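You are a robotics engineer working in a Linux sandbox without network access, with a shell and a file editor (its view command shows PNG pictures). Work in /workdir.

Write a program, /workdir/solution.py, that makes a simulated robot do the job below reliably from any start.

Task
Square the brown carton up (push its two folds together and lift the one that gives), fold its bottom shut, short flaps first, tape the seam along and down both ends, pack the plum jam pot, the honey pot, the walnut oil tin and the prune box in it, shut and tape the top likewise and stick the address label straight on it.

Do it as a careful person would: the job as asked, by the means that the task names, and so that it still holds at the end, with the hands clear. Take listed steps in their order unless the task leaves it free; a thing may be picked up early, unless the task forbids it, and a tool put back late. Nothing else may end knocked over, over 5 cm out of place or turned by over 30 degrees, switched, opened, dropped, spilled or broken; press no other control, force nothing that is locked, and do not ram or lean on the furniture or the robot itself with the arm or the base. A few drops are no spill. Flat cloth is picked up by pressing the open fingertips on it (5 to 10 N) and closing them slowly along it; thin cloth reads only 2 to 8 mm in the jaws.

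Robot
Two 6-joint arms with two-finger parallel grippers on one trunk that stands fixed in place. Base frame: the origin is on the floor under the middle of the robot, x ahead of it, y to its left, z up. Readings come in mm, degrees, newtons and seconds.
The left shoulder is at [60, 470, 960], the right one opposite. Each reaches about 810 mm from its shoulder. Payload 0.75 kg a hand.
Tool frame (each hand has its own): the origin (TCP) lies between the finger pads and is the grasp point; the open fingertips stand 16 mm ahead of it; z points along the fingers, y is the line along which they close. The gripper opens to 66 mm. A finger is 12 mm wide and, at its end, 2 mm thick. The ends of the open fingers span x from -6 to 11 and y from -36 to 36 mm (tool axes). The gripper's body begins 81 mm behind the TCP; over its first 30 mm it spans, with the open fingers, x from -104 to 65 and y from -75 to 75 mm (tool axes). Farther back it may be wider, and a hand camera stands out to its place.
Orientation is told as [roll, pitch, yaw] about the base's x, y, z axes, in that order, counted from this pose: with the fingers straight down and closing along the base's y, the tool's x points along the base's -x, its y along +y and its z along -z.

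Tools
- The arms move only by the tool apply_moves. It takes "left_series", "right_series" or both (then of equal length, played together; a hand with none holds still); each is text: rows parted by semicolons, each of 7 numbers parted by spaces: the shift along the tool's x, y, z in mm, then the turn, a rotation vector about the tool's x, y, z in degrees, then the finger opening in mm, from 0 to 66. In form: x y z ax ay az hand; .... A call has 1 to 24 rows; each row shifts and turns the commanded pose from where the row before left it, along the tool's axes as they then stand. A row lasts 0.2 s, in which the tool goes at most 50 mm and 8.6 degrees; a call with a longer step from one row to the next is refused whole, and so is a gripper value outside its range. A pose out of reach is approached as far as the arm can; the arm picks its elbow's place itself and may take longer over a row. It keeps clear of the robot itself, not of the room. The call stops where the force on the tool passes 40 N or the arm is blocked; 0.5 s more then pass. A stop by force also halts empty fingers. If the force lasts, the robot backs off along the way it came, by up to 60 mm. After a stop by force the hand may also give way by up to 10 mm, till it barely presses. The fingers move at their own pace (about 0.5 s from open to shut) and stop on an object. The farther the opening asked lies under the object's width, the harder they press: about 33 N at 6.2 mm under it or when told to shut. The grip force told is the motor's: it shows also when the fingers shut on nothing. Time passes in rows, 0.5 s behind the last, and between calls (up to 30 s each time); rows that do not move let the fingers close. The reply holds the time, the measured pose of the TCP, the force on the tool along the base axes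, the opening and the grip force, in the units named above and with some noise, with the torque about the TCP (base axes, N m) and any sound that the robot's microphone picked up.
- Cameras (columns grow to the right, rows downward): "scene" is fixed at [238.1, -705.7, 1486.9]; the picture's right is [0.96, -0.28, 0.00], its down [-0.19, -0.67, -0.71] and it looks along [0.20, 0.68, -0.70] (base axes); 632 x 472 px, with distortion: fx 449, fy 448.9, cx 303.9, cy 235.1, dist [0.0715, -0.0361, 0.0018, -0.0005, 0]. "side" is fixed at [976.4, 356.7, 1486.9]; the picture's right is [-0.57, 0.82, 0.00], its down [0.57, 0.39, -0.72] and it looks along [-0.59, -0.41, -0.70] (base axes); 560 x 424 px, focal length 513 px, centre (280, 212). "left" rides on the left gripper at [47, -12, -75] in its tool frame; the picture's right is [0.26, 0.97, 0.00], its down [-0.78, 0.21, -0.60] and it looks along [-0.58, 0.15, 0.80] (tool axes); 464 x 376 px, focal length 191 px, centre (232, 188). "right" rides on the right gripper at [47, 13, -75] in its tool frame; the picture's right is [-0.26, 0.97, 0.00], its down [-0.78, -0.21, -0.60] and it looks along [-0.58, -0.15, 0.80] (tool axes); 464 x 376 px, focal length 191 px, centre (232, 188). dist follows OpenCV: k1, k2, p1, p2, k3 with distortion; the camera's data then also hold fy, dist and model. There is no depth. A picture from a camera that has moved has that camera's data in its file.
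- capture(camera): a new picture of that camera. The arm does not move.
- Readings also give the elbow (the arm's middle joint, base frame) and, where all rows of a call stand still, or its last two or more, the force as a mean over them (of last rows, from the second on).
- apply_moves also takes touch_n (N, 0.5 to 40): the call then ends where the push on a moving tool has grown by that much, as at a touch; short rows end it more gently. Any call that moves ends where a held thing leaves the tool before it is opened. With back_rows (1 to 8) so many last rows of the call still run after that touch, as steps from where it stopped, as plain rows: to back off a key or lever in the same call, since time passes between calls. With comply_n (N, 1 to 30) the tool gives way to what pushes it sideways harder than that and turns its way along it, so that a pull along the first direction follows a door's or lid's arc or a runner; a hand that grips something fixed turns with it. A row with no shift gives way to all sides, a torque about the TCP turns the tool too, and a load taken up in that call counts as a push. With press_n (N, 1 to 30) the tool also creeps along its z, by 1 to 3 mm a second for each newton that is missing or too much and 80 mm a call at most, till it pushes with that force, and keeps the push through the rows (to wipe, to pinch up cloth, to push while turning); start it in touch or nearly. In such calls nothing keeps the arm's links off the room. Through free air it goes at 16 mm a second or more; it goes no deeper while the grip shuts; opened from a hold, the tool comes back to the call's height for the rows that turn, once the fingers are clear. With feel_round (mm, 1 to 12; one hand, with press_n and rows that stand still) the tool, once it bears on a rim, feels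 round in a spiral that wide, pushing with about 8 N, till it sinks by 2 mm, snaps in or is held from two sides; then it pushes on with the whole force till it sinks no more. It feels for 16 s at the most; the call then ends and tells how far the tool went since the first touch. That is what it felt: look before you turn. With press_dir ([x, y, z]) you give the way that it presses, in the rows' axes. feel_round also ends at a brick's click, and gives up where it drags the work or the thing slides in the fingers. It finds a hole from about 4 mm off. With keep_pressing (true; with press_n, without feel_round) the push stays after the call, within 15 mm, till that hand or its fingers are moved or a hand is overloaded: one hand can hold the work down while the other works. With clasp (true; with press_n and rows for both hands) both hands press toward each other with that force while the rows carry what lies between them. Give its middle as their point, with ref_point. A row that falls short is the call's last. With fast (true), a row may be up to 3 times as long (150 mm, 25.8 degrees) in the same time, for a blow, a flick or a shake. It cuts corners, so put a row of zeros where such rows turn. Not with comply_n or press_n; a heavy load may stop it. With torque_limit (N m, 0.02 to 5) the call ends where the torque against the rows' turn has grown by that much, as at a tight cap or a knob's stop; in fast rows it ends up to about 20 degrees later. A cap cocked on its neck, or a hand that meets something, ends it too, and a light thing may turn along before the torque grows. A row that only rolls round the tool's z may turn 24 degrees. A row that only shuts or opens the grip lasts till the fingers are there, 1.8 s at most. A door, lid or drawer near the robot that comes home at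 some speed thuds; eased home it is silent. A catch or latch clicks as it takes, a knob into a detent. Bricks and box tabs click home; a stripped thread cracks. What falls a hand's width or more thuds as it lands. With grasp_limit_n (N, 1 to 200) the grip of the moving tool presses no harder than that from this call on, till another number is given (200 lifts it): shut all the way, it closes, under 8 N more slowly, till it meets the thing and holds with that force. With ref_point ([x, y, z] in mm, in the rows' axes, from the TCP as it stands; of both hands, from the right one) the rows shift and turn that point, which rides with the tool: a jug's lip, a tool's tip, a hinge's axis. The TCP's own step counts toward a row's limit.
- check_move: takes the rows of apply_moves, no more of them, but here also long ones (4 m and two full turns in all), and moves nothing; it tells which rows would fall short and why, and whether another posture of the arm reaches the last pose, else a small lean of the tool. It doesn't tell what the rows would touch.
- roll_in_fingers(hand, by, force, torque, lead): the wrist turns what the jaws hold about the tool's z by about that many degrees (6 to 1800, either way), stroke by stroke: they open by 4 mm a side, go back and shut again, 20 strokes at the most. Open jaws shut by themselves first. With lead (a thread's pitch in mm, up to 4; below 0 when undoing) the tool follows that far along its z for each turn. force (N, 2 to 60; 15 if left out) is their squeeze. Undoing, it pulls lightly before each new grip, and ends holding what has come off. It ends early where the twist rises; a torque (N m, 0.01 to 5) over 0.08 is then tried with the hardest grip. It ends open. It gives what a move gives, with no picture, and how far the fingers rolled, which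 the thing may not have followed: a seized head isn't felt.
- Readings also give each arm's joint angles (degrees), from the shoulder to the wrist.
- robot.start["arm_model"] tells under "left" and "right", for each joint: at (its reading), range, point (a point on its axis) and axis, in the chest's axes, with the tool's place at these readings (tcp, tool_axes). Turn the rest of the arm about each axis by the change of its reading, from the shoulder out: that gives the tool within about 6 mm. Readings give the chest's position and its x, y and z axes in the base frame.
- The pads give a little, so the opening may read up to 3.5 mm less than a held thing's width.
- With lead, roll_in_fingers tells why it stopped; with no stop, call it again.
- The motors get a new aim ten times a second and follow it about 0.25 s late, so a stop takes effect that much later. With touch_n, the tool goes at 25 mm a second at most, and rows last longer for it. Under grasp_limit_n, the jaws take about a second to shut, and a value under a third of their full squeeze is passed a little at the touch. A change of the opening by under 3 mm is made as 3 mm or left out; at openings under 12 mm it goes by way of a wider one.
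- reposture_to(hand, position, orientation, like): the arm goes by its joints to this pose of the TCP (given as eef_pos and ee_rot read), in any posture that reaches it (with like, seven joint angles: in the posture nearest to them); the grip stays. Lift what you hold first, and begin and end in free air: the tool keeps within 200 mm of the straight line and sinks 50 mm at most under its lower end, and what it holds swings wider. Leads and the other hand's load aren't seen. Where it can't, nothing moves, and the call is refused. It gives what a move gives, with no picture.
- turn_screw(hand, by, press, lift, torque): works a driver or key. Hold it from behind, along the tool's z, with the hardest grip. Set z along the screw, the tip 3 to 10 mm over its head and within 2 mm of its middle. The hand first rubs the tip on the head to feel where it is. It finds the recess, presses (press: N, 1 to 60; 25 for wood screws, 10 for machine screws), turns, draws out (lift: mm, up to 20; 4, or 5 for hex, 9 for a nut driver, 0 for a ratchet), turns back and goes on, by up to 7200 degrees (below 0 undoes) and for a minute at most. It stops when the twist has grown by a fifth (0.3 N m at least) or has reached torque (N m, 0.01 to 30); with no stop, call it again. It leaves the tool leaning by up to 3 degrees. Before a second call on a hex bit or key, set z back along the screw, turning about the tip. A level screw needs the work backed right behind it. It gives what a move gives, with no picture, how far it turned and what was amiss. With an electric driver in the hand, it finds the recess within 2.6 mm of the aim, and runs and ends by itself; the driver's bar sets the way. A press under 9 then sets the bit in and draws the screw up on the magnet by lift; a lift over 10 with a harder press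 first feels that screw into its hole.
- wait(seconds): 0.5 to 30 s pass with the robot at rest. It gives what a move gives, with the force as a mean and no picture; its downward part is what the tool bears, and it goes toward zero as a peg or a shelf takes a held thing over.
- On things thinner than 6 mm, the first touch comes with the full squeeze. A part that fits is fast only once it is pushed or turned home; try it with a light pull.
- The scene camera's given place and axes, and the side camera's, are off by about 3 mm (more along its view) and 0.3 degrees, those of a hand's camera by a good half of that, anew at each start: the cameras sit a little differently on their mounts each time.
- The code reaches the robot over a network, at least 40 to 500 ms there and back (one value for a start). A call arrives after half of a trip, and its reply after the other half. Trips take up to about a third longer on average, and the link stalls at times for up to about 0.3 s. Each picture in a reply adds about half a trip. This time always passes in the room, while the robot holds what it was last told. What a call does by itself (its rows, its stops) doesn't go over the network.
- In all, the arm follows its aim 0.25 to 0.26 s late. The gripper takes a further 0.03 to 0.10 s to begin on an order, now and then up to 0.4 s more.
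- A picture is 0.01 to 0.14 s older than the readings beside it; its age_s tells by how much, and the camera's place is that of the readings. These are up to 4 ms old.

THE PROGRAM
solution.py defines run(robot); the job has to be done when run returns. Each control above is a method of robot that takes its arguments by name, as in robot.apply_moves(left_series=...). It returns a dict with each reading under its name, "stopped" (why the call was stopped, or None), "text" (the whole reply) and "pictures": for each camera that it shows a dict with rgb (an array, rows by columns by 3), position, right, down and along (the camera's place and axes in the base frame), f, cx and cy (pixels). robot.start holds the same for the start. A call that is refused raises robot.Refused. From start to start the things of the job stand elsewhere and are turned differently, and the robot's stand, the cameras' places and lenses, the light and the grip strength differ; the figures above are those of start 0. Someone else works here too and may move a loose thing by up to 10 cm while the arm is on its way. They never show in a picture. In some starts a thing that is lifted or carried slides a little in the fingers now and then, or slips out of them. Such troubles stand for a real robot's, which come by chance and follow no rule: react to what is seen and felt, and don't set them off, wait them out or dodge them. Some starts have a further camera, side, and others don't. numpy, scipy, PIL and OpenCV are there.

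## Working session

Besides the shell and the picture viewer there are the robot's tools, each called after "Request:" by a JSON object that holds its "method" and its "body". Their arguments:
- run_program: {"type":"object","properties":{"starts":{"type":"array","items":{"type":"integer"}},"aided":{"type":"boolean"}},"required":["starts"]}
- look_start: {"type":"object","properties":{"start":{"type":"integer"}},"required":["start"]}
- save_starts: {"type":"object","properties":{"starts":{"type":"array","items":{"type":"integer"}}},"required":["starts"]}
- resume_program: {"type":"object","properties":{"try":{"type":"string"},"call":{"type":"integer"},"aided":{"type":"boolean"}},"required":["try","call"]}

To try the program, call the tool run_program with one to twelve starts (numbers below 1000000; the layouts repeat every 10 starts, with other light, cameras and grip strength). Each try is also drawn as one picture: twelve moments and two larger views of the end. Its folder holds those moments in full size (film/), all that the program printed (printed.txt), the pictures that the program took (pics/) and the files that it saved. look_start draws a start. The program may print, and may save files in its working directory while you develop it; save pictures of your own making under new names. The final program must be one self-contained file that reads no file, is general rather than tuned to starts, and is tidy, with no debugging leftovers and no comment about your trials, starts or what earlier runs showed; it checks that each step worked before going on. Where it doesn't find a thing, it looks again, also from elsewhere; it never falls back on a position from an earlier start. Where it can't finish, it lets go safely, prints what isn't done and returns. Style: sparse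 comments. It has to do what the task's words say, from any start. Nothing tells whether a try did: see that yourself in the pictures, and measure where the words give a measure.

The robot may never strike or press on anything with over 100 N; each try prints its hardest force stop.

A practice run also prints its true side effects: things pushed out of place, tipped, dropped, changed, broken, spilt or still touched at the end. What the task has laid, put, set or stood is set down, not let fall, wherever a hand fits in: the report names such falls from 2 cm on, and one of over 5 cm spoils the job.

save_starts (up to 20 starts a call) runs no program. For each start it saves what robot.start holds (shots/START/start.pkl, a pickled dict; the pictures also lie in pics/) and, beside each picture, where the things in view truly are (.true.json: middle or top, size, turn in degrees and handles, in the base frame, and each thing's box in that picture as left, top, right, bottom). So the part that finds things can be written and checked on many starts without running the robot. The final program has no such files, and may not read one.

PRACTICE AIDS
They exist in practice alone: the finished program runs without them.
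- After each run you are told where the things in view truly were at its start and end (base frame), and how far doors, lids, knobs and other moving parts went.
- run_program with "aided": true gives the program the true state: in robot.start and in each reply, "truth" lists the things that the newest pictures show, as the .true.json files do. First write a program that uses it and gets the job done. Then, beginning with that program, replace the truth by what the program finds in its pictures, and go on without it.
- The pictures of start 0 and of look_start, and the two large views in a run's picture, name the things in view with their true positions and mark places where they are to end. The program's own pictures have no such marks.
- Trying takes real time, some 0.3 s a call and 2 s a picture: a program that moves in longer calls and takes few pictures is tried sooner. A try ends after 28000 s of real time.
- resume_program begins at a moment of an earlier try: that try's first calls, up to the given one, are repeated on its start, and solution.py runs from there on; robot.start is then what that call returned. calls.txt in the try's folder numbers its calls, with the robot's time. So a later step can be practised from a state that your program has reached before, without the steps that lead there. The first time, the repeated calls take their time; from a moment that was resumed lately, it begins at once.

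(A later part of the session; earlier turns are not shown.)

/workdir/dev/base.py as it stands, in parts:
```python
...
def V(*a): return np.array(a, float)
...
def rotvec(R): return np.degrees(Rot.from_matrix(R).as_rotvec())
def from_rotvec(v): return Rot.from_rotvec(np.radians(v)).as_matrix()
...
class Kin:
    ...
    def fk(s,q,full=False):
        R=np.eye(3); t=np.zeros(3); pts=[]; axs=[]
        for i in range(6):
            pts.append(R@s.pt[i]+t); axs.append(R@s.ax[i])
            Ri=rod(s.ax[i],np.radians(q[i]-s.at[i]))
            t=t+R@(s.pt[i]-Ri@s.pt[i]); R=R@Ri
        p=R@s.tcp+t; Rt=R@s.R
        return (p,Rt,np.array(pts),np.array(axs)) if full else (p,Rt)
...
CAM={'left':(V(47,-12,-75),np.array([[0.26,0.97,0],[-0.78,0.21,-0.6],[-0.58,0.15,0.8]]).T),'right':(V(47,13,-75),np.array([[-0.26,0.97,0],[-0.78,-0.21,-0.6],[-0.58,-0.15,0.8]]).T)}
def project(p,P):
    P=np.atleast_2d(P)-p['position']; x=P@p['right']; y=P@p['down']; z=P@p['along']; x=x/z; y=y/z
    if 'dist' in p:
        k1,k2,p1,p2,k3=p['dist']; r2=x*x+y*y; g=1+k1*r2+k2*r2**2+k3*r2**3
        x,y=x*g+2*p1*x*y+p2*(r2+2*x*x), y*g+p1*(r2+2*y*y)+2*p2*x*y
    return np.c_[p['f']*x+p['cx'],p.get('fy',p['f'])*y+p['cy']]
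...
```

View /workdir/tmp/a.png

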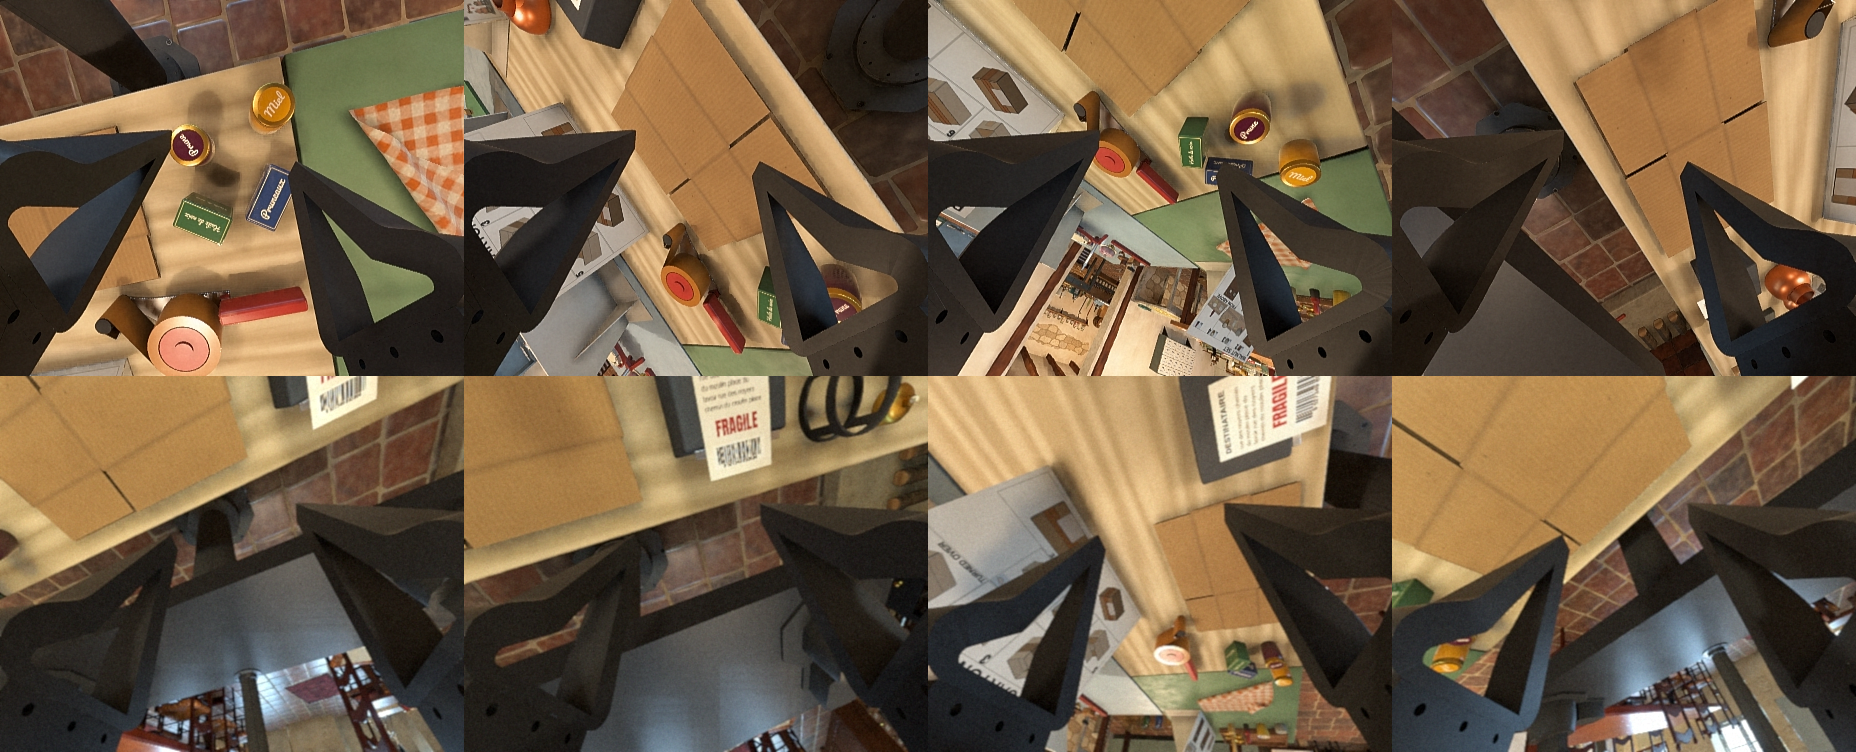

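```bash
cd /workdir; cat > dev/ba.py <<'E'
import sys; sys.path.insert(0,'/workdir/dev')
from base import *
import itertools, time
run=sys.argv[1]
names=[f'left{i}' for i in range(30)]+[f'right{i}' for i in range(30)]+['scene0','scene1','side1']
pics=[pickle.load(open(f'runs/{run}/p_{n}.pkl','rb')) for n in names]
masks={}
for h,sl in (('left',slice(0,30)),('right',slice(30,60))):
    g=np.array([p['rgb'].max(2) for p in pics[sl]]); m=np.percentile(g,80,axis=0)<95
    masks[h]=cv2.dilate(m.astype(np.uint8),np.ones((9,9)))==0
sift=cv2.SIFT_create(3000,contrastThreshold=0.012)
F=[]
for n,p in zip(names,pics):
    hand=n[0]!='s'
    m=masks[n.rstrip('0123456789')] if hand else np.ones(p['rgb'].shape[:2],bool)
    f=330 if hand else 900; S=620 if hand else 1100
    u,v=np.meshgrid(np.arange(-S,S),np.arange(-S,S)); D=np.stack([-v/f,-u/f,-np.ones_like(u)],-1).reshape(-1,3)
    uv=project(p,p['position']+D*100).astype(np.float32).reshape(2*S,2*S,2); front=(D@p['along']/np.linalg.norm(D,axis=1)>(0.3 if hand else 0.7)).reshape(2*S,2*S)
    g=cv2.cvtColor(p['rgb'],cv2.COLOR_RGB2GRAY); g=(255*(g/255)**0.7).astype(np.uint8)
    im=cv2.remap(g,uv[...,0],uv[...,1],cv2.INTER_CUBIC); mm=cv2.remap(m.astype(np.uint8),uv[...,0],uv[...,1],cv2.INTER_NEAREST)&front
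    mm=cv2.erode(mm.astype(np.uint8),np.ones((9,9)))
    k,d=sift.detectAndCompute(im,mm); xy=np.array([a.pt for a in k]); ang=np.array([a.angle for a in k])
    Dk=np.c_[-(xy[:,1]-S-0.25)/f,-(xy[:,0]-S-0.25)/f,-np.ones(len(xy))]; Dk/=np.linalg.norm(Dk,axis=1)[:,None]
    d=np.sqrt(d/d.sum(1,keepdims=True))
    F.append((Dk,d,ang))
print([len(f[0]) for f in F])
M=[]
for i,j in itertools.combinations(range(len(pics)),2):
    (Di,di,ai),(Dj,dj,aj)=F[i],F[j]; s=di@dj.T
    s[np.abs((ai[:,None]-aj+180)%360-180)>25]=0
    b=s.argmax(1); ar=np.arange(len(b)); s1=s[ar,b].copy(); mut=s.argmax(0)[b]==ar; s[ar,b]=0; s2=s.max(1)
    ok=mut&(np.sqrt(2-2*s1+1e-6)<0.75*np.sqrt(2-2*s2+1e-6))
    t=pics[j]['position']-pics[i]['position']
    if np.linalg.norm(t)<20: continue
    nrm=np.cross(t,Di); nrm/=np.linalg.norm(nrm,axis=1)[:,None]; ok&=np.abs((nrm*Dj[b]).sum(1))<0.15
    a=ar[ok]; b=b[ok]
    if len(a)<10: continue
    x1=Di[a,:2]/Di[a,2:]; x2=Dj[b,:2]/Dj[b,2:]
    E,inl=cv2.findEssentialMat(x1,x2,np.eye(3),cv2.RANSAC,0.999,0.008)
    if inl is None or inl.sum()<9: continue
    inl=inl[:,0]>0; M.append((i,j,a[inl],b[inl]))
print(len(M),sum(len(m[2]) for m in M),'fixed-cam pairs',[(m[0],m[1],len(m[2])) for m in M if m[1]>=60][:40])
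pickle.dump((names,[f[0] for f in F],M),open(f'tmp/match_{run}.pkl','wb'))
E
time python dev/ba.py 012_start3 & time python dev/ba.py 012_start14; wait
```

```text
[2041, 1349, 2249, 1720, 1406, 1618, 1540, 1549, 1559, 1546, 1775, 1398, 2215, 1587, 2115, 2134, 1950, 1756, 2523, 1918, 1532, 1990, 2168, 1522, 1549, 1209, 2270, 2204, 1519, 1616, 1275, 1147, 1153, 1358, 1330, 1336, 1053, 1083, 950, 1345, 934, 954, 773, 1265, 1541, 1012, 513, 717, 1113, 1061, 1559, 1208, 1041, 1171, 854, 1637, 773, 1363, 1522, 1229, 2109, 2154, 2876]
1102 28189 fixed-cam pairs [(0, 60, 9), (0, 61, 10), (2, 60, 14), (2, 61, 20), (4, 60, 9), (5, 60, 10), (5, 61, 15), (6, 61, 9), (7, 60, 10), (7, 61, 9), (8, 60, 11), (8, 61, 9), (9, 60, 18), (9, 61, 19), (9, 62, 11), (10, 60, 9), (10, 61, 9), (11, 60, 9), (11, 61, 12), (12, 62, 11), (13, 60, 14), (13, 61, 22), (13, 62, 11), (14, 60, 18), (14, 61, 13), (16, 61, 11), (17, 62, 10), (18, 60, 9), (18, 61, 13), (19, 60, 10), (19, 61, 9), (22, 61, 11), (23, 60, 10), (23, 61, 9), (24, 60, 15), (24, 61, 11), (24, 62, 11), (25, 61, 9), (26, 62, 10), (27, 60, 25)]
[2062, 1339, 1833, 1191, 1174, 1338, 1289, 1174, 1087, 1420, 1554, 1483, 1811, 1343, 1661, 1539, 1685, 1162, 2289, 1436, 1160, 1573, 1685, 1356, 1374, 996, 1979, 2238, 1350, 1590, 1843, 1717, 1705, 1842, 1789, 1917, 1554, 1779, 1639, 1550, 1319, 2050, 1418, 1815, 1746, 1759, 1259, 1246, 1976, 1734, 1913, 1975, 1743, 1841, 1313, 1907, 1484, 2246, 1850, 2104, 2157, 2257, 2877]
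1163 33940 fixed-cam pairs [(0, 62, 26), (2, 61, 9), (2, 62, 29), (5, 60, 11), (5, 61, 9), (9, 60, 11), (9, 61, 9), (9, 62, 11), (10, 62, 43), (11, 60, 10), (11, 61, 9), (11, 62, 25), (14, 60, 18), (14, 61, 10), (15, 60, 12), (15, 61, 9), (18, 62, 29), (22, 60, 9), (24, 60, 9), (25, 61, 9), (26, 62, 42), (27, 60, 16), (27, 61, 19), (27, 62, 54), (28, 62, 11), (29, 60, 10), (29, 61, 9), (30, 60, 65), (30, 61, 77), (30, 62, 30), (31, 60, 15), (31, 61, 16), (31, 62, 13), (32, 60, 11), (33, 60, 31), (34, 60, 34), (35, 60, 25), (35, 61, 24), (35, 62, 18), (37, 60, 19)]/workdir/dev/base.py:135: RuntimeWarning: divide by zero encountered in divide
  P=np.atleast_2d(P)-p['position']; x=P@p['right']; y=P@p['down']; z=P@p['along']; x=x/z; y=y/z
/workdir/dev/base.py:135: RuntimeWarning: divide by zero encountered in divide
  P=np.atleast_2d(P)-p['position']; x=P@p['right']; y=P@p['down']; z=P@p['along']; x=x/z; y=y/z
/workdir/dev/ba.py:18: RuntimeWarning: overflow encountered in cast
  uv=project(p,p['position']+D*100).astype(np.float32).reshape(2*S,2*S,2); front=(D@p['along']/np.linalg.norm(D,axis=1)>(0.3 if hand else 0.7)).reshape(2*S,2*S)

real	2m58.785s
user	2m43.799s
sys	0m9.179s

real	3m22.692s
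user	6m6.439s
sys	0m20.149s
```

```bash
cd /workdir; cat > dev/ba2.py <<'E'
import sys; sys.path.insert(0,'/workdir/dev')
from base import *
run=sys.argv[1]
names,D,M=pickle.load(open(f'tmp/match_{run}.pkl','rb'))
pics=[pickle.load(open(f'runs/{run}/p_{n}.pkl','rb')) for n in names]
N=len(pics); C0=np.array([p['position'] for p in pics]); C=C0.copy(); Q=np.array([np.eye(3)]*N)
I=np.concatenate([[m[0]]*len(m[2]) for m in M]); J=np.concatenate([[m[1]]*len(m[2]) for m in M])
ia=np.concatenate([m[2] for m in M]); ib=np.concatenate([m[3] for m in M])
A=np.array([D[i][a] for i,a in zip(I,ia)]); B=np.array([D[j][b] for j,b in zip(J,ib)])
import scipy.sparse as sp
def epi(C,Q):
    a=np.einsum('nij,nj->ni',Q[I],A); b=np.einsum('nij,nj->ni',Q[J],B); t=C[J]-C[I]
    s=np.sqrt((np.cross(t,a)**2).sum(1)+(np.cross(t,b)**2).sum(1)); e=(t*np.cross(a,b)).sum(1)/s
    return e,a,b,t,s
sig=np.array([[8]*3+[0.1]*3]*60+[[3]*3+[0.005]*3]*3).ravel()
for it,c in enumerate([.05,.03,.02,.01,.01,.005,.005,.003,.003,.003,.002,.002,.002,.002,.002]):
    e,a,b,t,s=epi(C,Q); n=np.cross(a,b)/s[:,None]
    tt=(t/(t*t).sum(1)[:,None])*e[:,None]; n=n-tt
    Jm=np.c_[-n,np.cross(a,np.cross(b,t))/s[:,None],n,np.cross(b,np.cross(t,a))/s[:,None]]
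    cols=np.c_[I[:,None]*6+np.arange(6),J[:,None]*6+np.arange(6)]
    w=1/(1+(e/c)**2)/max(c,0.006)
    Js=sp.csr_matrix(((Jm*w[:,None]).ravel(),(np.repeat(np.arange(len(e)),12),cols.ravel())),shape=(len(e),6*N))
    x=np.c_[C-C0,np.radians([rotvec(q) for q in Q])].ravel()
    H=(Js.T@Js).toarray()+np.diag(1/sig**2); g=Js.T@(e*w)+x/sig**2
    d=-np.linalg.solve(H,g).reshape(N,6); C=C+d[:,:3]; Q=np.array([from_rotvec(np.degrees(v))@q for v,q in zip(d[:,3:],Q)])
print('inl',(np.abs(e)<0.004).mean(),'med px',np.median(np.abs(e))*190)
e,a,b,t,s=epi(C,Q); ok=(np.abs(e)<0.003)&(np.linalg.norm(np.cross(a,b),axis=1)>0.15)
n=np.cross(a,b); la=(np.cross(t,b)*n).sum(1)/(n*n).sum(1); P=C[I]+a*la[:,None]
P=P[ok&(la>0)]
for nm,z in (('floor',0),('table',742),('label',815)):
    k=np.abs(P[:,2]-z)<(40 if z==0 else 10)
    if z==815: k&=(P[:,1]<-300)&(P[:,0]<620)&(P[:,1]>-460)
    c=np.linalg.lstsq(np.c_[P[k,:2]-[450,0],np.ones(k.sum())],P[k,2],rcond=None)[0]; print(nm,k.sum(),np.degrees(c[:2]).round(2).tolist(),np.median(P[k,2]))
out=[]
for i,(nm,p) in enumerate(zip(names,pics)):
    if i<60:
        h=0 if i<30 else 1; pp,R=p['pose'][h]; pt=C[i]+Q[i]@(pp-C0[i])
        out.append((p['q'][h],pp,R,pt,Q[i]@R,((I==i)|(J==i)).sum()))
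        if i%3==0: print(nm,'q',p['q'][h].round(),'dp',pt-pp,'rot w',rotvec(Q[i]),'rot t',R.T@rotvec(Q[i]),out[-1][-1])
    else: print(nm,C[i]-C0[i],rotvec(Q[i]).round(2).tolist())
pickle.dump(out,open(f'tmp/poses_{run}.pkl','wb'))
E
python dev/ba2.py 012_start3; python dev/ba2.py 012_start14
```

```text
inl 0.865585866827486 med px 0.17101142044935877
floor 1201 [0.89, 0.16] -11.701048239486681
table 3664 [-0.11, -0.16] 746.4408053222141
label 2740 [0.42, 0.48] 814.6949792051832
left0 q [ 22.  36.  62.   2. 112.  -7.] dp [ 1.8 -3.8 -1.7] rot w [-3.7 -1.5  1.6] rot t [ 2.9 -3.2  0.2] 1472
left3 q [ 28.  26.  62.  10.  75. -85.] dp [ 2.2 -2.2  6.5] rot w [-3.7 -0.9  1.3] rot t [-2.5 -2.7 -1.7] 568
left6 q [ 20. -10. 110.   9.  66. -25.] dp [ 2.7 -3.2  5.4] rot w [-3.7 -1.6  1.8] rot t [ 1.1 -3.7 -2.1] 896
left9 q [57. 30. 59. -3. 82. 95.] dp [-4.1 -5.6  0.7] rot w [-3.7  0.8  0.7] rot t [ 2.4  2.7 -1.2] 916
left12 q [ 32.   6.  96.  29.  61. 142.] dp [ 4.7 -2.3  7.9] rot w [-3.2 -0.7  2.8] rot t [ 0.3  3.7 -2.1] 1287
left15 q [36. 28. 71. 32. 82.  3.] dp [ 4.5 -3.8  5.4] rot w [-3.4 -0.3  2.8] rot t [ 3.  -3.  -1.2] 1388
left18 q [ 41.  17.  96. -22.  90.  -1.] dp [-3.3 -4.2 -5.8] rot w [-3.8  0.1  1.3] rot t [ 3.2 -2.3 -1. ] 1668
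left21 q [ 41.  19.  84. -12.  77. -89.] dp [-1.  -4.5 -0.1] rot w [-3.7 -0.   1.1] rot t [-2.3 -2.7 -1.6] 1588
left24 q [ 36.  26.  62.   5.  72. -12.] dp [ 1.5 -2.7  6.2] rot w [-3.9 -0.2  0.9] rot t [ 2.1 -3.  -1.6] 995
left27 q [ 53.  13.  82.  -2.  54. 128.] dp [-2.  -3.7  4.8] rot w [-3.7  0.5  1.2] rot t [ 1.   2.9 -2.4] 1478
right0 q [ 40.  17.  73. -12.  88. -50.] dp [ 0.4 -0.9 -0.9] rot w [-0.3  0.4  1.4] rot t [-0.2  0.1 -1.5] 949
right3 q [  24.   14.   96.   -0.   72. -124.] dp [-1.7  1.1 -0.9] rot w [-0.2  0.5  1.7] rot t [-0.4 -0.3 -1.7] 1149
right6 q [ 33.  31.  71.  13. 115. -74.] dp [ 1.2  1.1 -2. ] rot w [1.  0.7 1.2] rot t [-0.4 -0.2 -1.7] 476
right9 q [  49.    8.  103.  -18.   77. -127.] dp [ 0.5 -0.1 -0.7] rot w [-0.6  0.8  1.2] rot t [-0.4 -0.4 -1.5] 578
right12 q [ 39.  26.  76.  -2.  79. -17.] dp [ 1.3 -0.1 -0.1] rot w [-0.3  0.2  1.5] rot t [ 0.   0.3 -1.5] 524
right15 q [ 21.  23.  66.  -4.  86. -62.] dp [-1.5  0.3 -1.4] rot w [-0.1  0.4  1.6] rot t [-0.3  0.  -1.6] 837
right18 q [ 28.  32.  56.   6. 114. 139.] dp [-1.4 -1.   0.8] rot w [0.2 0.4 1.6] rot t [ 0.1 -0.5 -1.6] 926
right21 q [53. 24. 66.  2. 91.  2.] dp [ 2.6 -0.3  0.5] rot w [-0.2  0.   1.5] rot t [ 0.2  0.2 -1.5] 630
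right24 q [  27.   20.   82.   20.   70. -150.] dp [-1.4  0.5 -0.7] rot w [-0.2 -0.1  1.8] rot t [-0.3 -0.5 -1.7] 787
right27 q [ 26.  23.  80.  11. 108.  73.] dp [-0.4 -1.7 -1. ] rot w [0.8 0.2 1.6] rot t [ 0.2 -0.1 -1.8] 769
scene0 [-0.3 -0.7 -1.1] [-0.13, 0.03, -0.28]
scene1 [ 0.5 -0.8 -1.3] [-0.14, 0.02, -0.25]
side1 [ 0.1 -0.2  0.1] [0.07, -0.04, -0.08]
inl 0.8901296405421332 med px 0.14594796992463532
floor 1894 [-0.67, -0.05] 5.824456884518895
table 4520 [-0.49, -0.53] 745.1609064960236
label 2630 [-0.29, 0.19] 816.713804097403
left0 q [ 22.  36.  63.   2. 112.  -7.] dp [ 0.7 -1.8 -5.2] rot w [-2.7 -1.1 -6.3] rot t [-1.7 -1.6  6.5] 1729
left3 q [ 28.  26.  61.  10.  75. -85.] dp [ 1.3 -3.6  0.1] rot w [ 1.4 -4.  -6.3] rot t [-1.8  0.8  7.3] 727
left6 q [ 20. -10. 110.   9.  66. -26.] dp [ 3.3 -2.1  2.3] rot w [ 1.8 -3.5 -6.7] rot t [-1.8 -1.   7.5] 1072
left9 q [57. 30. 59. -3. 82. 95.] dp [ 1.5 -6.2  0.9] rot w [ 0.2 -2.8 -7.1] rot t [ 1.8 -1.2  7.3] 1139
left12 q [ 32.   6.  96.  28.  61. 142.] dp [ 2.1 -1.3 -1.2] rot w [ 1.  -5.3 -5.4] rot t [1.8 0.2 7.4] 1749
left15 q [36. 28. 70. 32. 82.  3.] dp [ 1.4 -6.  -3. ] rot w [-1.6 -4.9 -5. ] rot t [-1.4 -1.7  6.9] 1759
left18 q [ 41.  17.  96. -22.  91.  -0.] dp [ 2.2 -3.9 -2.2] rot w [-0.6  1.7 -7.4] rot t [-1.5 -2.   7.2] 1670
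left21 q [ 41.  19.  84. -12.  76. -90.] dp [ 0.2 -4.7 -0. ] rot w [ 0.6 -0.9 -7.7] rot t [-1.8  1.   7.5] 1770
left24 q [ 36.  27.  62.   5.  73. -12.] dp [-0.7 -8.1  1.1] rot w [ 1.8 -4.5 -6.2] rot t [-2.2 -1.5  7.4] 926
left27 q [ 52.  14.  82.  -2.  54. 128.] dp [-0.1 -5.5  3.3] rot w [ 1.7 -4.7 -6.3] rot t [1.9 0.3 7.8] 1832
right0 q [ 40.  17.  72. -12.  88. -50.] dp [1.8 4.1 3.8] rot w [-0.1 -2.5  1.7] rot t [ 2.7 -0.1 -1.4] 1264
right3 q [  25.   14.   94.   -0.   72. -124.] dp [4.  0.  1.7] rot w [-0.6 -2.5  1.8] rot t [ 0.8  2.4 -1.8] 1096
right6 q [ 33.  30.  70.  13. 115. -74.] dp [ 0.7  0.8 -4.4] rot w [ 0.1 -2.5  0.9] rot t [ 2.3  1.2 -0.4] 680
right9 q [  49.    8.  103.  -18.   77. -127.] dp [2.9 5.5 3. ] rot w [ 0.6 -2.   2.5] rot t [ 0.9  2.6 -1.7] 726
right12 q [ 39.  26.  75.  -2.  79. -18.] dp [0.5 5.  1.6] rot w [-0.1 -2.6  1.6] rot t [ 2.2 -1.4 -1.6] 672
right15 q [ 21.  23.  66.  -4.  86. -62.] dp [2.1 0.7 1.7] rot w [-1.  -2.6  1.4] rot t [ 2.8  0.5 -1.4] 1018
right18 q [ 28.  33.  55.   6. 115. 140.] dp [ 3.6  3.  -3.4] rot w [-0.3 -2.5  0.8] rot t [-2.6  0.4 -0.4] 1100
right21 q [53. 24. 66.  2. 91.  2.] dp [-0.5  6.6  2.3] rot w [ 0.6 -2.5  1.2] rot t [ 1.6 -2.  -1.2] 921
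right24 q [  27.   20.   82.   20.   69. -150.] dp [ 2.8  0.2 -0.4] rot w [-0.7 -2.8  0.8] rot t [-0.4  2.4 -1.8] 856
right27 q [ 26.  24.  80.  11. 109.  73.] dp [ 1.7  2.3 -2.6] rot w [-0.3 -2.4  1.2] rot t [-1.2 -2.3 -0.7] 965
scene0 [ 5.  -2.7 -1.4] [-0.23, -0.01, -0.02]
scene1 [ 1.4 -1.7 -0.5] [-0.22, -0.04, -0.2]
side1 [ 0.1 -1.7  0.8] [0.03, 0.03, -0.09]
```

```bash
cd /workdir; cat > dev/ba3.py <<'E'
import sys; sys.path.insert(0,'/workdir/dev')
from base import *
from scipy.optimize import least_squares
np.set_printoptions(precision=2)
for run in ('012_start3','012_start14'):
    out=pickle.load(open(f'tmp/poses_{run}.pkl','rb')); st=pickle.load(open(f'runs/{run}/state_187.pkl','rb')); log=st['mem']['log']
    for h,name in enumerate(('left','right')):
        K=Kin(st['model'][name]); o=out[30*h:30*h+30]; cp=CAM[name][0]
        Js=[];Es=[];G=[];Dr=[];prev=None
        for q,p,R,pt,Rt,n in o:
            pp,RR,pts,axs=K.fk(q,True); c=p+R@cp
            Js.append((np.vstack([np.cross(axs,c-pts).T*np.pi/180,axs.T]),R,c)); Es.append(np.r_[pt+Rt@cp-c,rotvec(Rt@R.T)])
            ms=[(0.8,(pts[1]+pts[2])/2,1),(0.7,(pts[2]+pts[4])/2,3),(0.9,pts[4]*0.55+pp*0.45,5)]
            G.append([sum(m*9.8e-3*np.cross(x-pts[j],-Z)@axs[j] for m,x,k in ms if j<=k) for j in range(6)])
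            Dr.append(np.clip((q-prev)/2,-1,1) if prev is not None else np.zeros(6)); prev=q
        G=np.array(G);Dr=np.array(Dr);Es=np.array(Es); W=np.array([1,1,1,4,4,4.])
        def sk(v): return np.array([[0,-v[2],v[1]],[v[2],0,-v[0]],[-v[1],v[0],0]])
        def blocks(i):
            J,R,c=Js[i]; Zr=np.zeros((3,3))
            return dict(off=(J,5),mount=(np.block([[R,Zr],[Zr,R]]),np.array([2,2,2,.25,.25,.25])),base=(np.block([[np.eye(3),-sk(c-V(450,0,900))*np.pi/180],[Zr,np.eye(3)]]),np.array([4,4,4,.4,.4,.4])),
                        sag=(J*G[i],1),lash=(J*Dr[i],1),gain=(J*(o[i][0]-[35,20,80,0,85,0])/100,2))
        for use in (['off'],['off','mount','base'],['off','mount','base','sag'],['off','mount','base','sag','lash'],['off','mount','base','sag','lash','gain']):
            A=np.vstack([np.hstack([blocks(i)[u][0] for u in use])*W[:,None] for i in range(30)]); y=(Es*W).ravel()
            s=np.concatenate([np.ones(6)*blocks(0)[u][1] for u in use]); w=np.ones(len(y))
            for _ in range(5):
                x=np.linalg.solve((A.T*w)@A+np.diag(1/s**2),(A.T*w)@y); w=1/(1+((A@x-y)/2)**2)
            r=(A@x-y).reshape(30,6)/W
            print(run,name,len(use),'res',1.48*np.median(np.abs(r),0))
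            if len(use) in(1,5,6): print('    ',*[f'{u}{x[6*k:6*k+6]}' for k,u in enumerate(use)])
E
python dev/ba3.py
```

```text
012_start3 left 1 res [1.65 1.21 1.79 0.12 0.21 0.15]
     off[-0.69 -1.13  1.44  2.79 -2.89  0.24]
012_start3 left 3 res [0.33 0.34 0.34 0.04 0.05 0.05]
012_start3 left 4 res [0.33 0.35 0.34 0.04 0.05 0.04]
012_start3 left 5 res [0.29 0.33 0.34 0.04 0.07 0.06]
     off[-0.79  0.08 -0.03  3.29 -2.55  0.13] mount[ 0.46  0.28 -0.9   0.15 -0.02 -0.01] base[-3.21  4.39  0.32  0.33 -0.48 -0.03] sag[ 0.   -0.    0.02  0.16 -0.01 -0.  ] lash[-0.   -0.01 -0.03  0.02  0.   -0.04]
012_start3 left 6 res [0.3  0.32 0.27 0.03 0.06 0.05]
     off[-0.8   0.34 -0.12  3.29 -2.55  0.13] mount[ 0.47  0.28 -0.81  0.16 -0.02 -0.01] base[-3.    4.17  0.13  0.33 -0.48 -0.03] sag[ 0.   -0.05  0.06  0.08 -0.18 -0.  ] lash[-0.01 -0.01 -0.02  0.02  0.01 -0.03] gain[ 0.13  0.4  -0.13 -0.1  -0.27 -0.02]
012_start3 right 1 res [1.58 1.01 1.11 0.16 0.27 0.17]
     off[-0.04  0.19 -0.22 -0.03  0.43 -1.66]
012_start3 right 3 res [0.58 0.67 0.62 0.08 0.07 0.07]
012_start3 right 4 res [0.64 0.62 0.53 0.07 0.07 0.06]
012_start3 right 5 res [0.51 0.63 0.56 0.06 0.07 0.07]
     off[-0.21 -0.58  0.48 -0.29  0.65 -1.87] mount[-0.46 -0.47  0.5  -0.03 -0.23 -0.  ] base[ 2.03  3.88 -2.83  0.15  0.09 -0.1 ] sag[ 0.   -0.01 -0.03  0.03  0.16  0.  ] lash[-0.02  0.03 -0.    0.01  0.01 -0.  ]
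012_start3 right 6 res [0.48 0.55 0.66 0.07 0.06 0.05]
     off[-0.17 -0.1   0.26 -0.29  0.56 -1.86] mount[-0.39 -0.49  0.23 -0.03 -0.22 -0.  ] base[ 1.36  3.14 -1.53  0.17  0.07 -0.1 ] sag[ 0.   -0.04 -0.    0.2   0.44 -0.  ] lash[ 0.01  0.04 -0.    0.01 -0.    0.01] gain[-0.58  0.19  0.13  0.2   0.43 -0.03]
012_start14 left 1 res [1.75 1.01 0.6  0.22 0.18 0.08]
     off[ 0.8  -0.28  0.56 -1.35 -2.02 -6.24]
012_start14 left 3 res [0.27 0.37 0.27 0.07 0.06 0.05]
012_start14 left 4 res [0.3  0.39 0.31 0.06 0.06 0.04]
012_start14 left 5 res [0.23 0.46 0.29 0.07 0.06 0.05]
     off[ 0.62  0.24  0.51 -1.35 -2.18 -6.58] mount[-1.4  -0.82  1.92 -0.03 -0.19  0.03] base[-3.47  1.45  3.01  0.11  0.15  0.18] sag[ 0.    0.   -0.12 -0.03  0.01  0.  ] lash[ 0.02  0.    0.   -0.02  0.   -0.  ]
012_start14 left 6 res [0.3  0.45 0.26 0.06 0.06 0.04]
     off[ 0.62  0.12  0.36 -1.36 -2.13 -6.57] mount[-1.44 -0.85  2.04 -0.03 -0.19  0.03] base[-3.54  1.56  2.85  0.12  0.17  0.18] sag[ 0.    0.02 -0.09 -0.01  0.07  0.  ] lash[ 0.01 -0.   -0.01 -0.02 -0.   -0.  ] gain[ 0.11  0.04  0.25  0.06  0.16 -0.02]
012_start14 right 1 res [1.22 2.2  1.41 0.11 0.1  0.07]
     off[ 0.78 -0.64  0.75 -1.61 -2.14 -0.47]
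012_start14 right 3 res [0.32 0.47 0.63 0.07 0.06 0.05]
012_start14 right 4 res [0.34 0.5  0.61 0.06 0.06 0.04]
012_start14 right 5 res [0.32 0.37 0.6  0.07 0.05 0.05]
     off[ 0.74  0.12  0.41 -1.77 -2.33 -0.71] mount[ 1.1   1.18 -0.59  0.07  0.01 -0.01] base[-3.94 -1.37  1.83 -0.03  0.26 -0.23] sag[ 0.    0.01 -0.15  0.05  0.01  0.  ] lash[ 0.02  0.01 -0.01 -0.   -0.01 -0.02]
012_start14 right 6 res [0.33 0.39 0.5  0.08 0.06 0.06]
     off[ 0.74 -0.12  0.34 -1.76 -2.28 -0.71] mount[ 1.12  1.18 -0.5   0.07  0.01 -0.01] base[-4.06 -1.49  1.62 -0.05  0.27 -0.23] sag[ 0.    0.05 -0.15  0.2   0.09  0.  ] lash[ 0.01  0.   -0.02 -0.   -0.   -0.02] gain[ 0.05 -0.05  0.28  0.21  0.11  0.01]
```

```bash
cd /workdir
python - <<'E'
import sys; sys.path.insert(0,'/workdir/dev')
from base import *
import json
s=pickle.load(open('shots/3/start.pkl','rb'))
for h in ('left','right'):
    for k,v in s['arm_model'][h].items(): print(h,k,v)
for n in range(10):
    T={}
    for c in ('scene','side','left','right'):
        f=f'shots/{n}/pics/000_{c}.true.json'
        if os.path.exists(f):
            for t in json.load(open(f))['things']: T[t['name']]=t
    g=lambda k:(tuple(int(x) for x in T[k]['centre'][:2]),int(T[k]['yaw'])) if k in T else None
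    print(n,'c',g('brown carton'),'lab',g('address label'),'gun',g('red tape gun'),T.get('red tape gun',{}).get('handles'),'goods',[g(k) for k in ('plum jam pot','honey pot','walnut oil tin','prune box')])
E
ls runs/*/pics | head -80; ls start0
```

```text
left at [28.79, -2.19, 0.0, 100.43, 0.1, 82.56, 28.69]
left range [[-175.0, 175.0], [-104.0, 70.0], [0.0, 0.0], [2.0, 178.0], [-175.0, 175.0], [-105.0, 126.0], [-175.0, 175.0]]
left point [[60.0, 470.0, -48.1], [60.0, 470.0, 0.0], [60.0, 470.0, 0.0], [102.1, 446.9, 302.1], [275.5, 351.5, 273.4], [362.3, 303.9, 259.1], [360.9, 304.4, 154.3]]
left axis [[0.0, 0.0, -1.0], [0.4816, 0.8764, 0.0], [0.0, 0.0, 0.0], [0.4816, 0.8764, 0.0], [-0.8673, 0.4767, 0.1433], [0.4814, 0.8765, -0.0017], [0.0129, -0.0052, 0.9999]]
left slides [False, False, False, False, False, False, False]
left tcp [359.8, 304.9, 59.3]
left tool_axes [[-0.9999, 0.0008, 0.0122], [0.0009, 1.0, 0.0052], [-0.0122, 0.0052, -0.9999]]
right at [61.46, 23.95, 0.0, 51.99, 0.03, 104.97, 61.15]
right range [[-175.0, 175.0], [-104.0, 70.0], [0.0, 0.0], [2.0, 178.0], [-175.0, 175.0], [-105.0, 126.0], [-175.0, 175.0]]
right point [[60.0, -470.0, -48.0], [60.0, -470.0, 0.0], [60.0, -470.0, 0.0], [144.2, -315.2, 250.0], [236.9, -144.8, 298.6], [283.2, -59.6, 322.9], [282.4, -61.0, 218.2]]
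right axis [[0.0, 0.0, 1.0], [-0.8785, 0.4777, 0.0], [0.0, 0.0, 0.0], [-0.8785, 0.4777, 0.0], [0.4634, 0.8522, 0.2429], [-0.8786, 0.4776, 0.0005], [-0.008, -0.0137, -0.9999]]
right slides [False, False, False, False, False, False, False]
right tcp [281.7, -62.3, 123.2]
right tool_axes [[-1.0, -0.0047, 0.0073], [-0.0048, 0.9999, -0.0137], [-0.0072, -0.0137, -0.9999]]
0 c ((469, 26), -91) lab ((397, -390), -80) gun ((702, 214), -85) [[676.0, 305.0, 769.0]] goods [((469, 216), -115), ((355, 342), 12), ((372, 255), -86), ((448, 350), 174)]
1 c ((473, 35), -90) lab ((410, -340), -90) gun None None goods [((363, 393), -31), ((386, 303), -84), ((534, 261), -46), ((548, 369), -64)]
2 c ((473, 35), -90) lab ((410, -340), -90) gun None None goods [((564, 254), 180), ((377, 349), -55), ((460, 241), -15), ((555, 368), 44)]
3 c ((473, 35), -90) lab ((410, -340), -90) gun ((677, 211), -90) [[660.0, 305.0, 769.0]] goods [((407, 255), -152), ((384, 364), 133), ((505, 248), 145), ((498, 345), 54)]
4 c ((473, 35), -90) lab ((410, -340), -90) gun ((677, 211), -90) [[660.0, 305.0, 769.0]] goods [((413, 262), 138), ((371, 371), 111), ((539, 235), -114), ((555, 368), -115)]
5 c ((432, 32), -95) lab ((432, -349), -84) gun None None goods [((418, 238), 26), ((361, 328), -90), ((554, 285), -103), ((463, 385), 128)]
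6 c ((437, 58), -84) lab ((413, -366), -73) gun None None goods [((438, 317), -175), ((326, 291), -158), ((502, 234), -131), ((528, 382), 49)]
7 c ((475, -4), -83) lab ((496, -357), -87) gun None None goods [((358, 233), -127), ((412, 340), 138), ((478, 235), -14), ((559, 338), -125)]
8 c ((411, 33), -90) lab ((518, -339), -107) gun None None goods [((374, 249), 139), ((379, 347), -51), ((469, 249), 35), ((576, 292), 17)]
9 c ((444, 6), -82) lab ((530, -350), -100) gun None None goods [((325, 234), 32), ((423, 269), -94), ((532, 248), 94), ((423, 367), -140)]
runs/002_start3/pics:
000_left.json
000_left.png
000_right.json
000_right.png
000_scene.json
000_scene.png
000_side.json
000_side.png
019_left.json
019_left.png

runs/003_start3/pics:
000_left.json
000_left.png
000_right.json
000_right.png
000_scene.json
000_scene.png
000_side.json
000_side.png
004_left.json
004_left.png
006_left.json
006_left.png
009_left.json
009_left.png
011_left.json
011_left.png
015_right.json
015_right.png
018_right.json
018_right.png
019_scene.json
019_scene.png

runs/004_start3/pics:
000_left.json
000_left.png
000_right.json
000_right.png
000_scene.json
000_scene.png
000_side.json
000_side.png
003_scene.json
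003_scene.png
006_scene.json
006_scene.png
009_scene.json
009_scene.png
012_scene.json
012_scene.png
019_scene.json
019_scene.png
020_left.json
020_left.png
021_right.json
021_right.png
028_scene.json
028_scene.png
034_scene.json
034_scene.png
037_scene.json
037_scene.png

runs/005_start3/pics:
000_left.json
000_left.png
000_right.json
000_right.png
000_scene.json
000_scene.png
000_side.json
000_side.png
005_left.json
005_left.png
006_right.json
006_right.png
013_scene.json
pics
```

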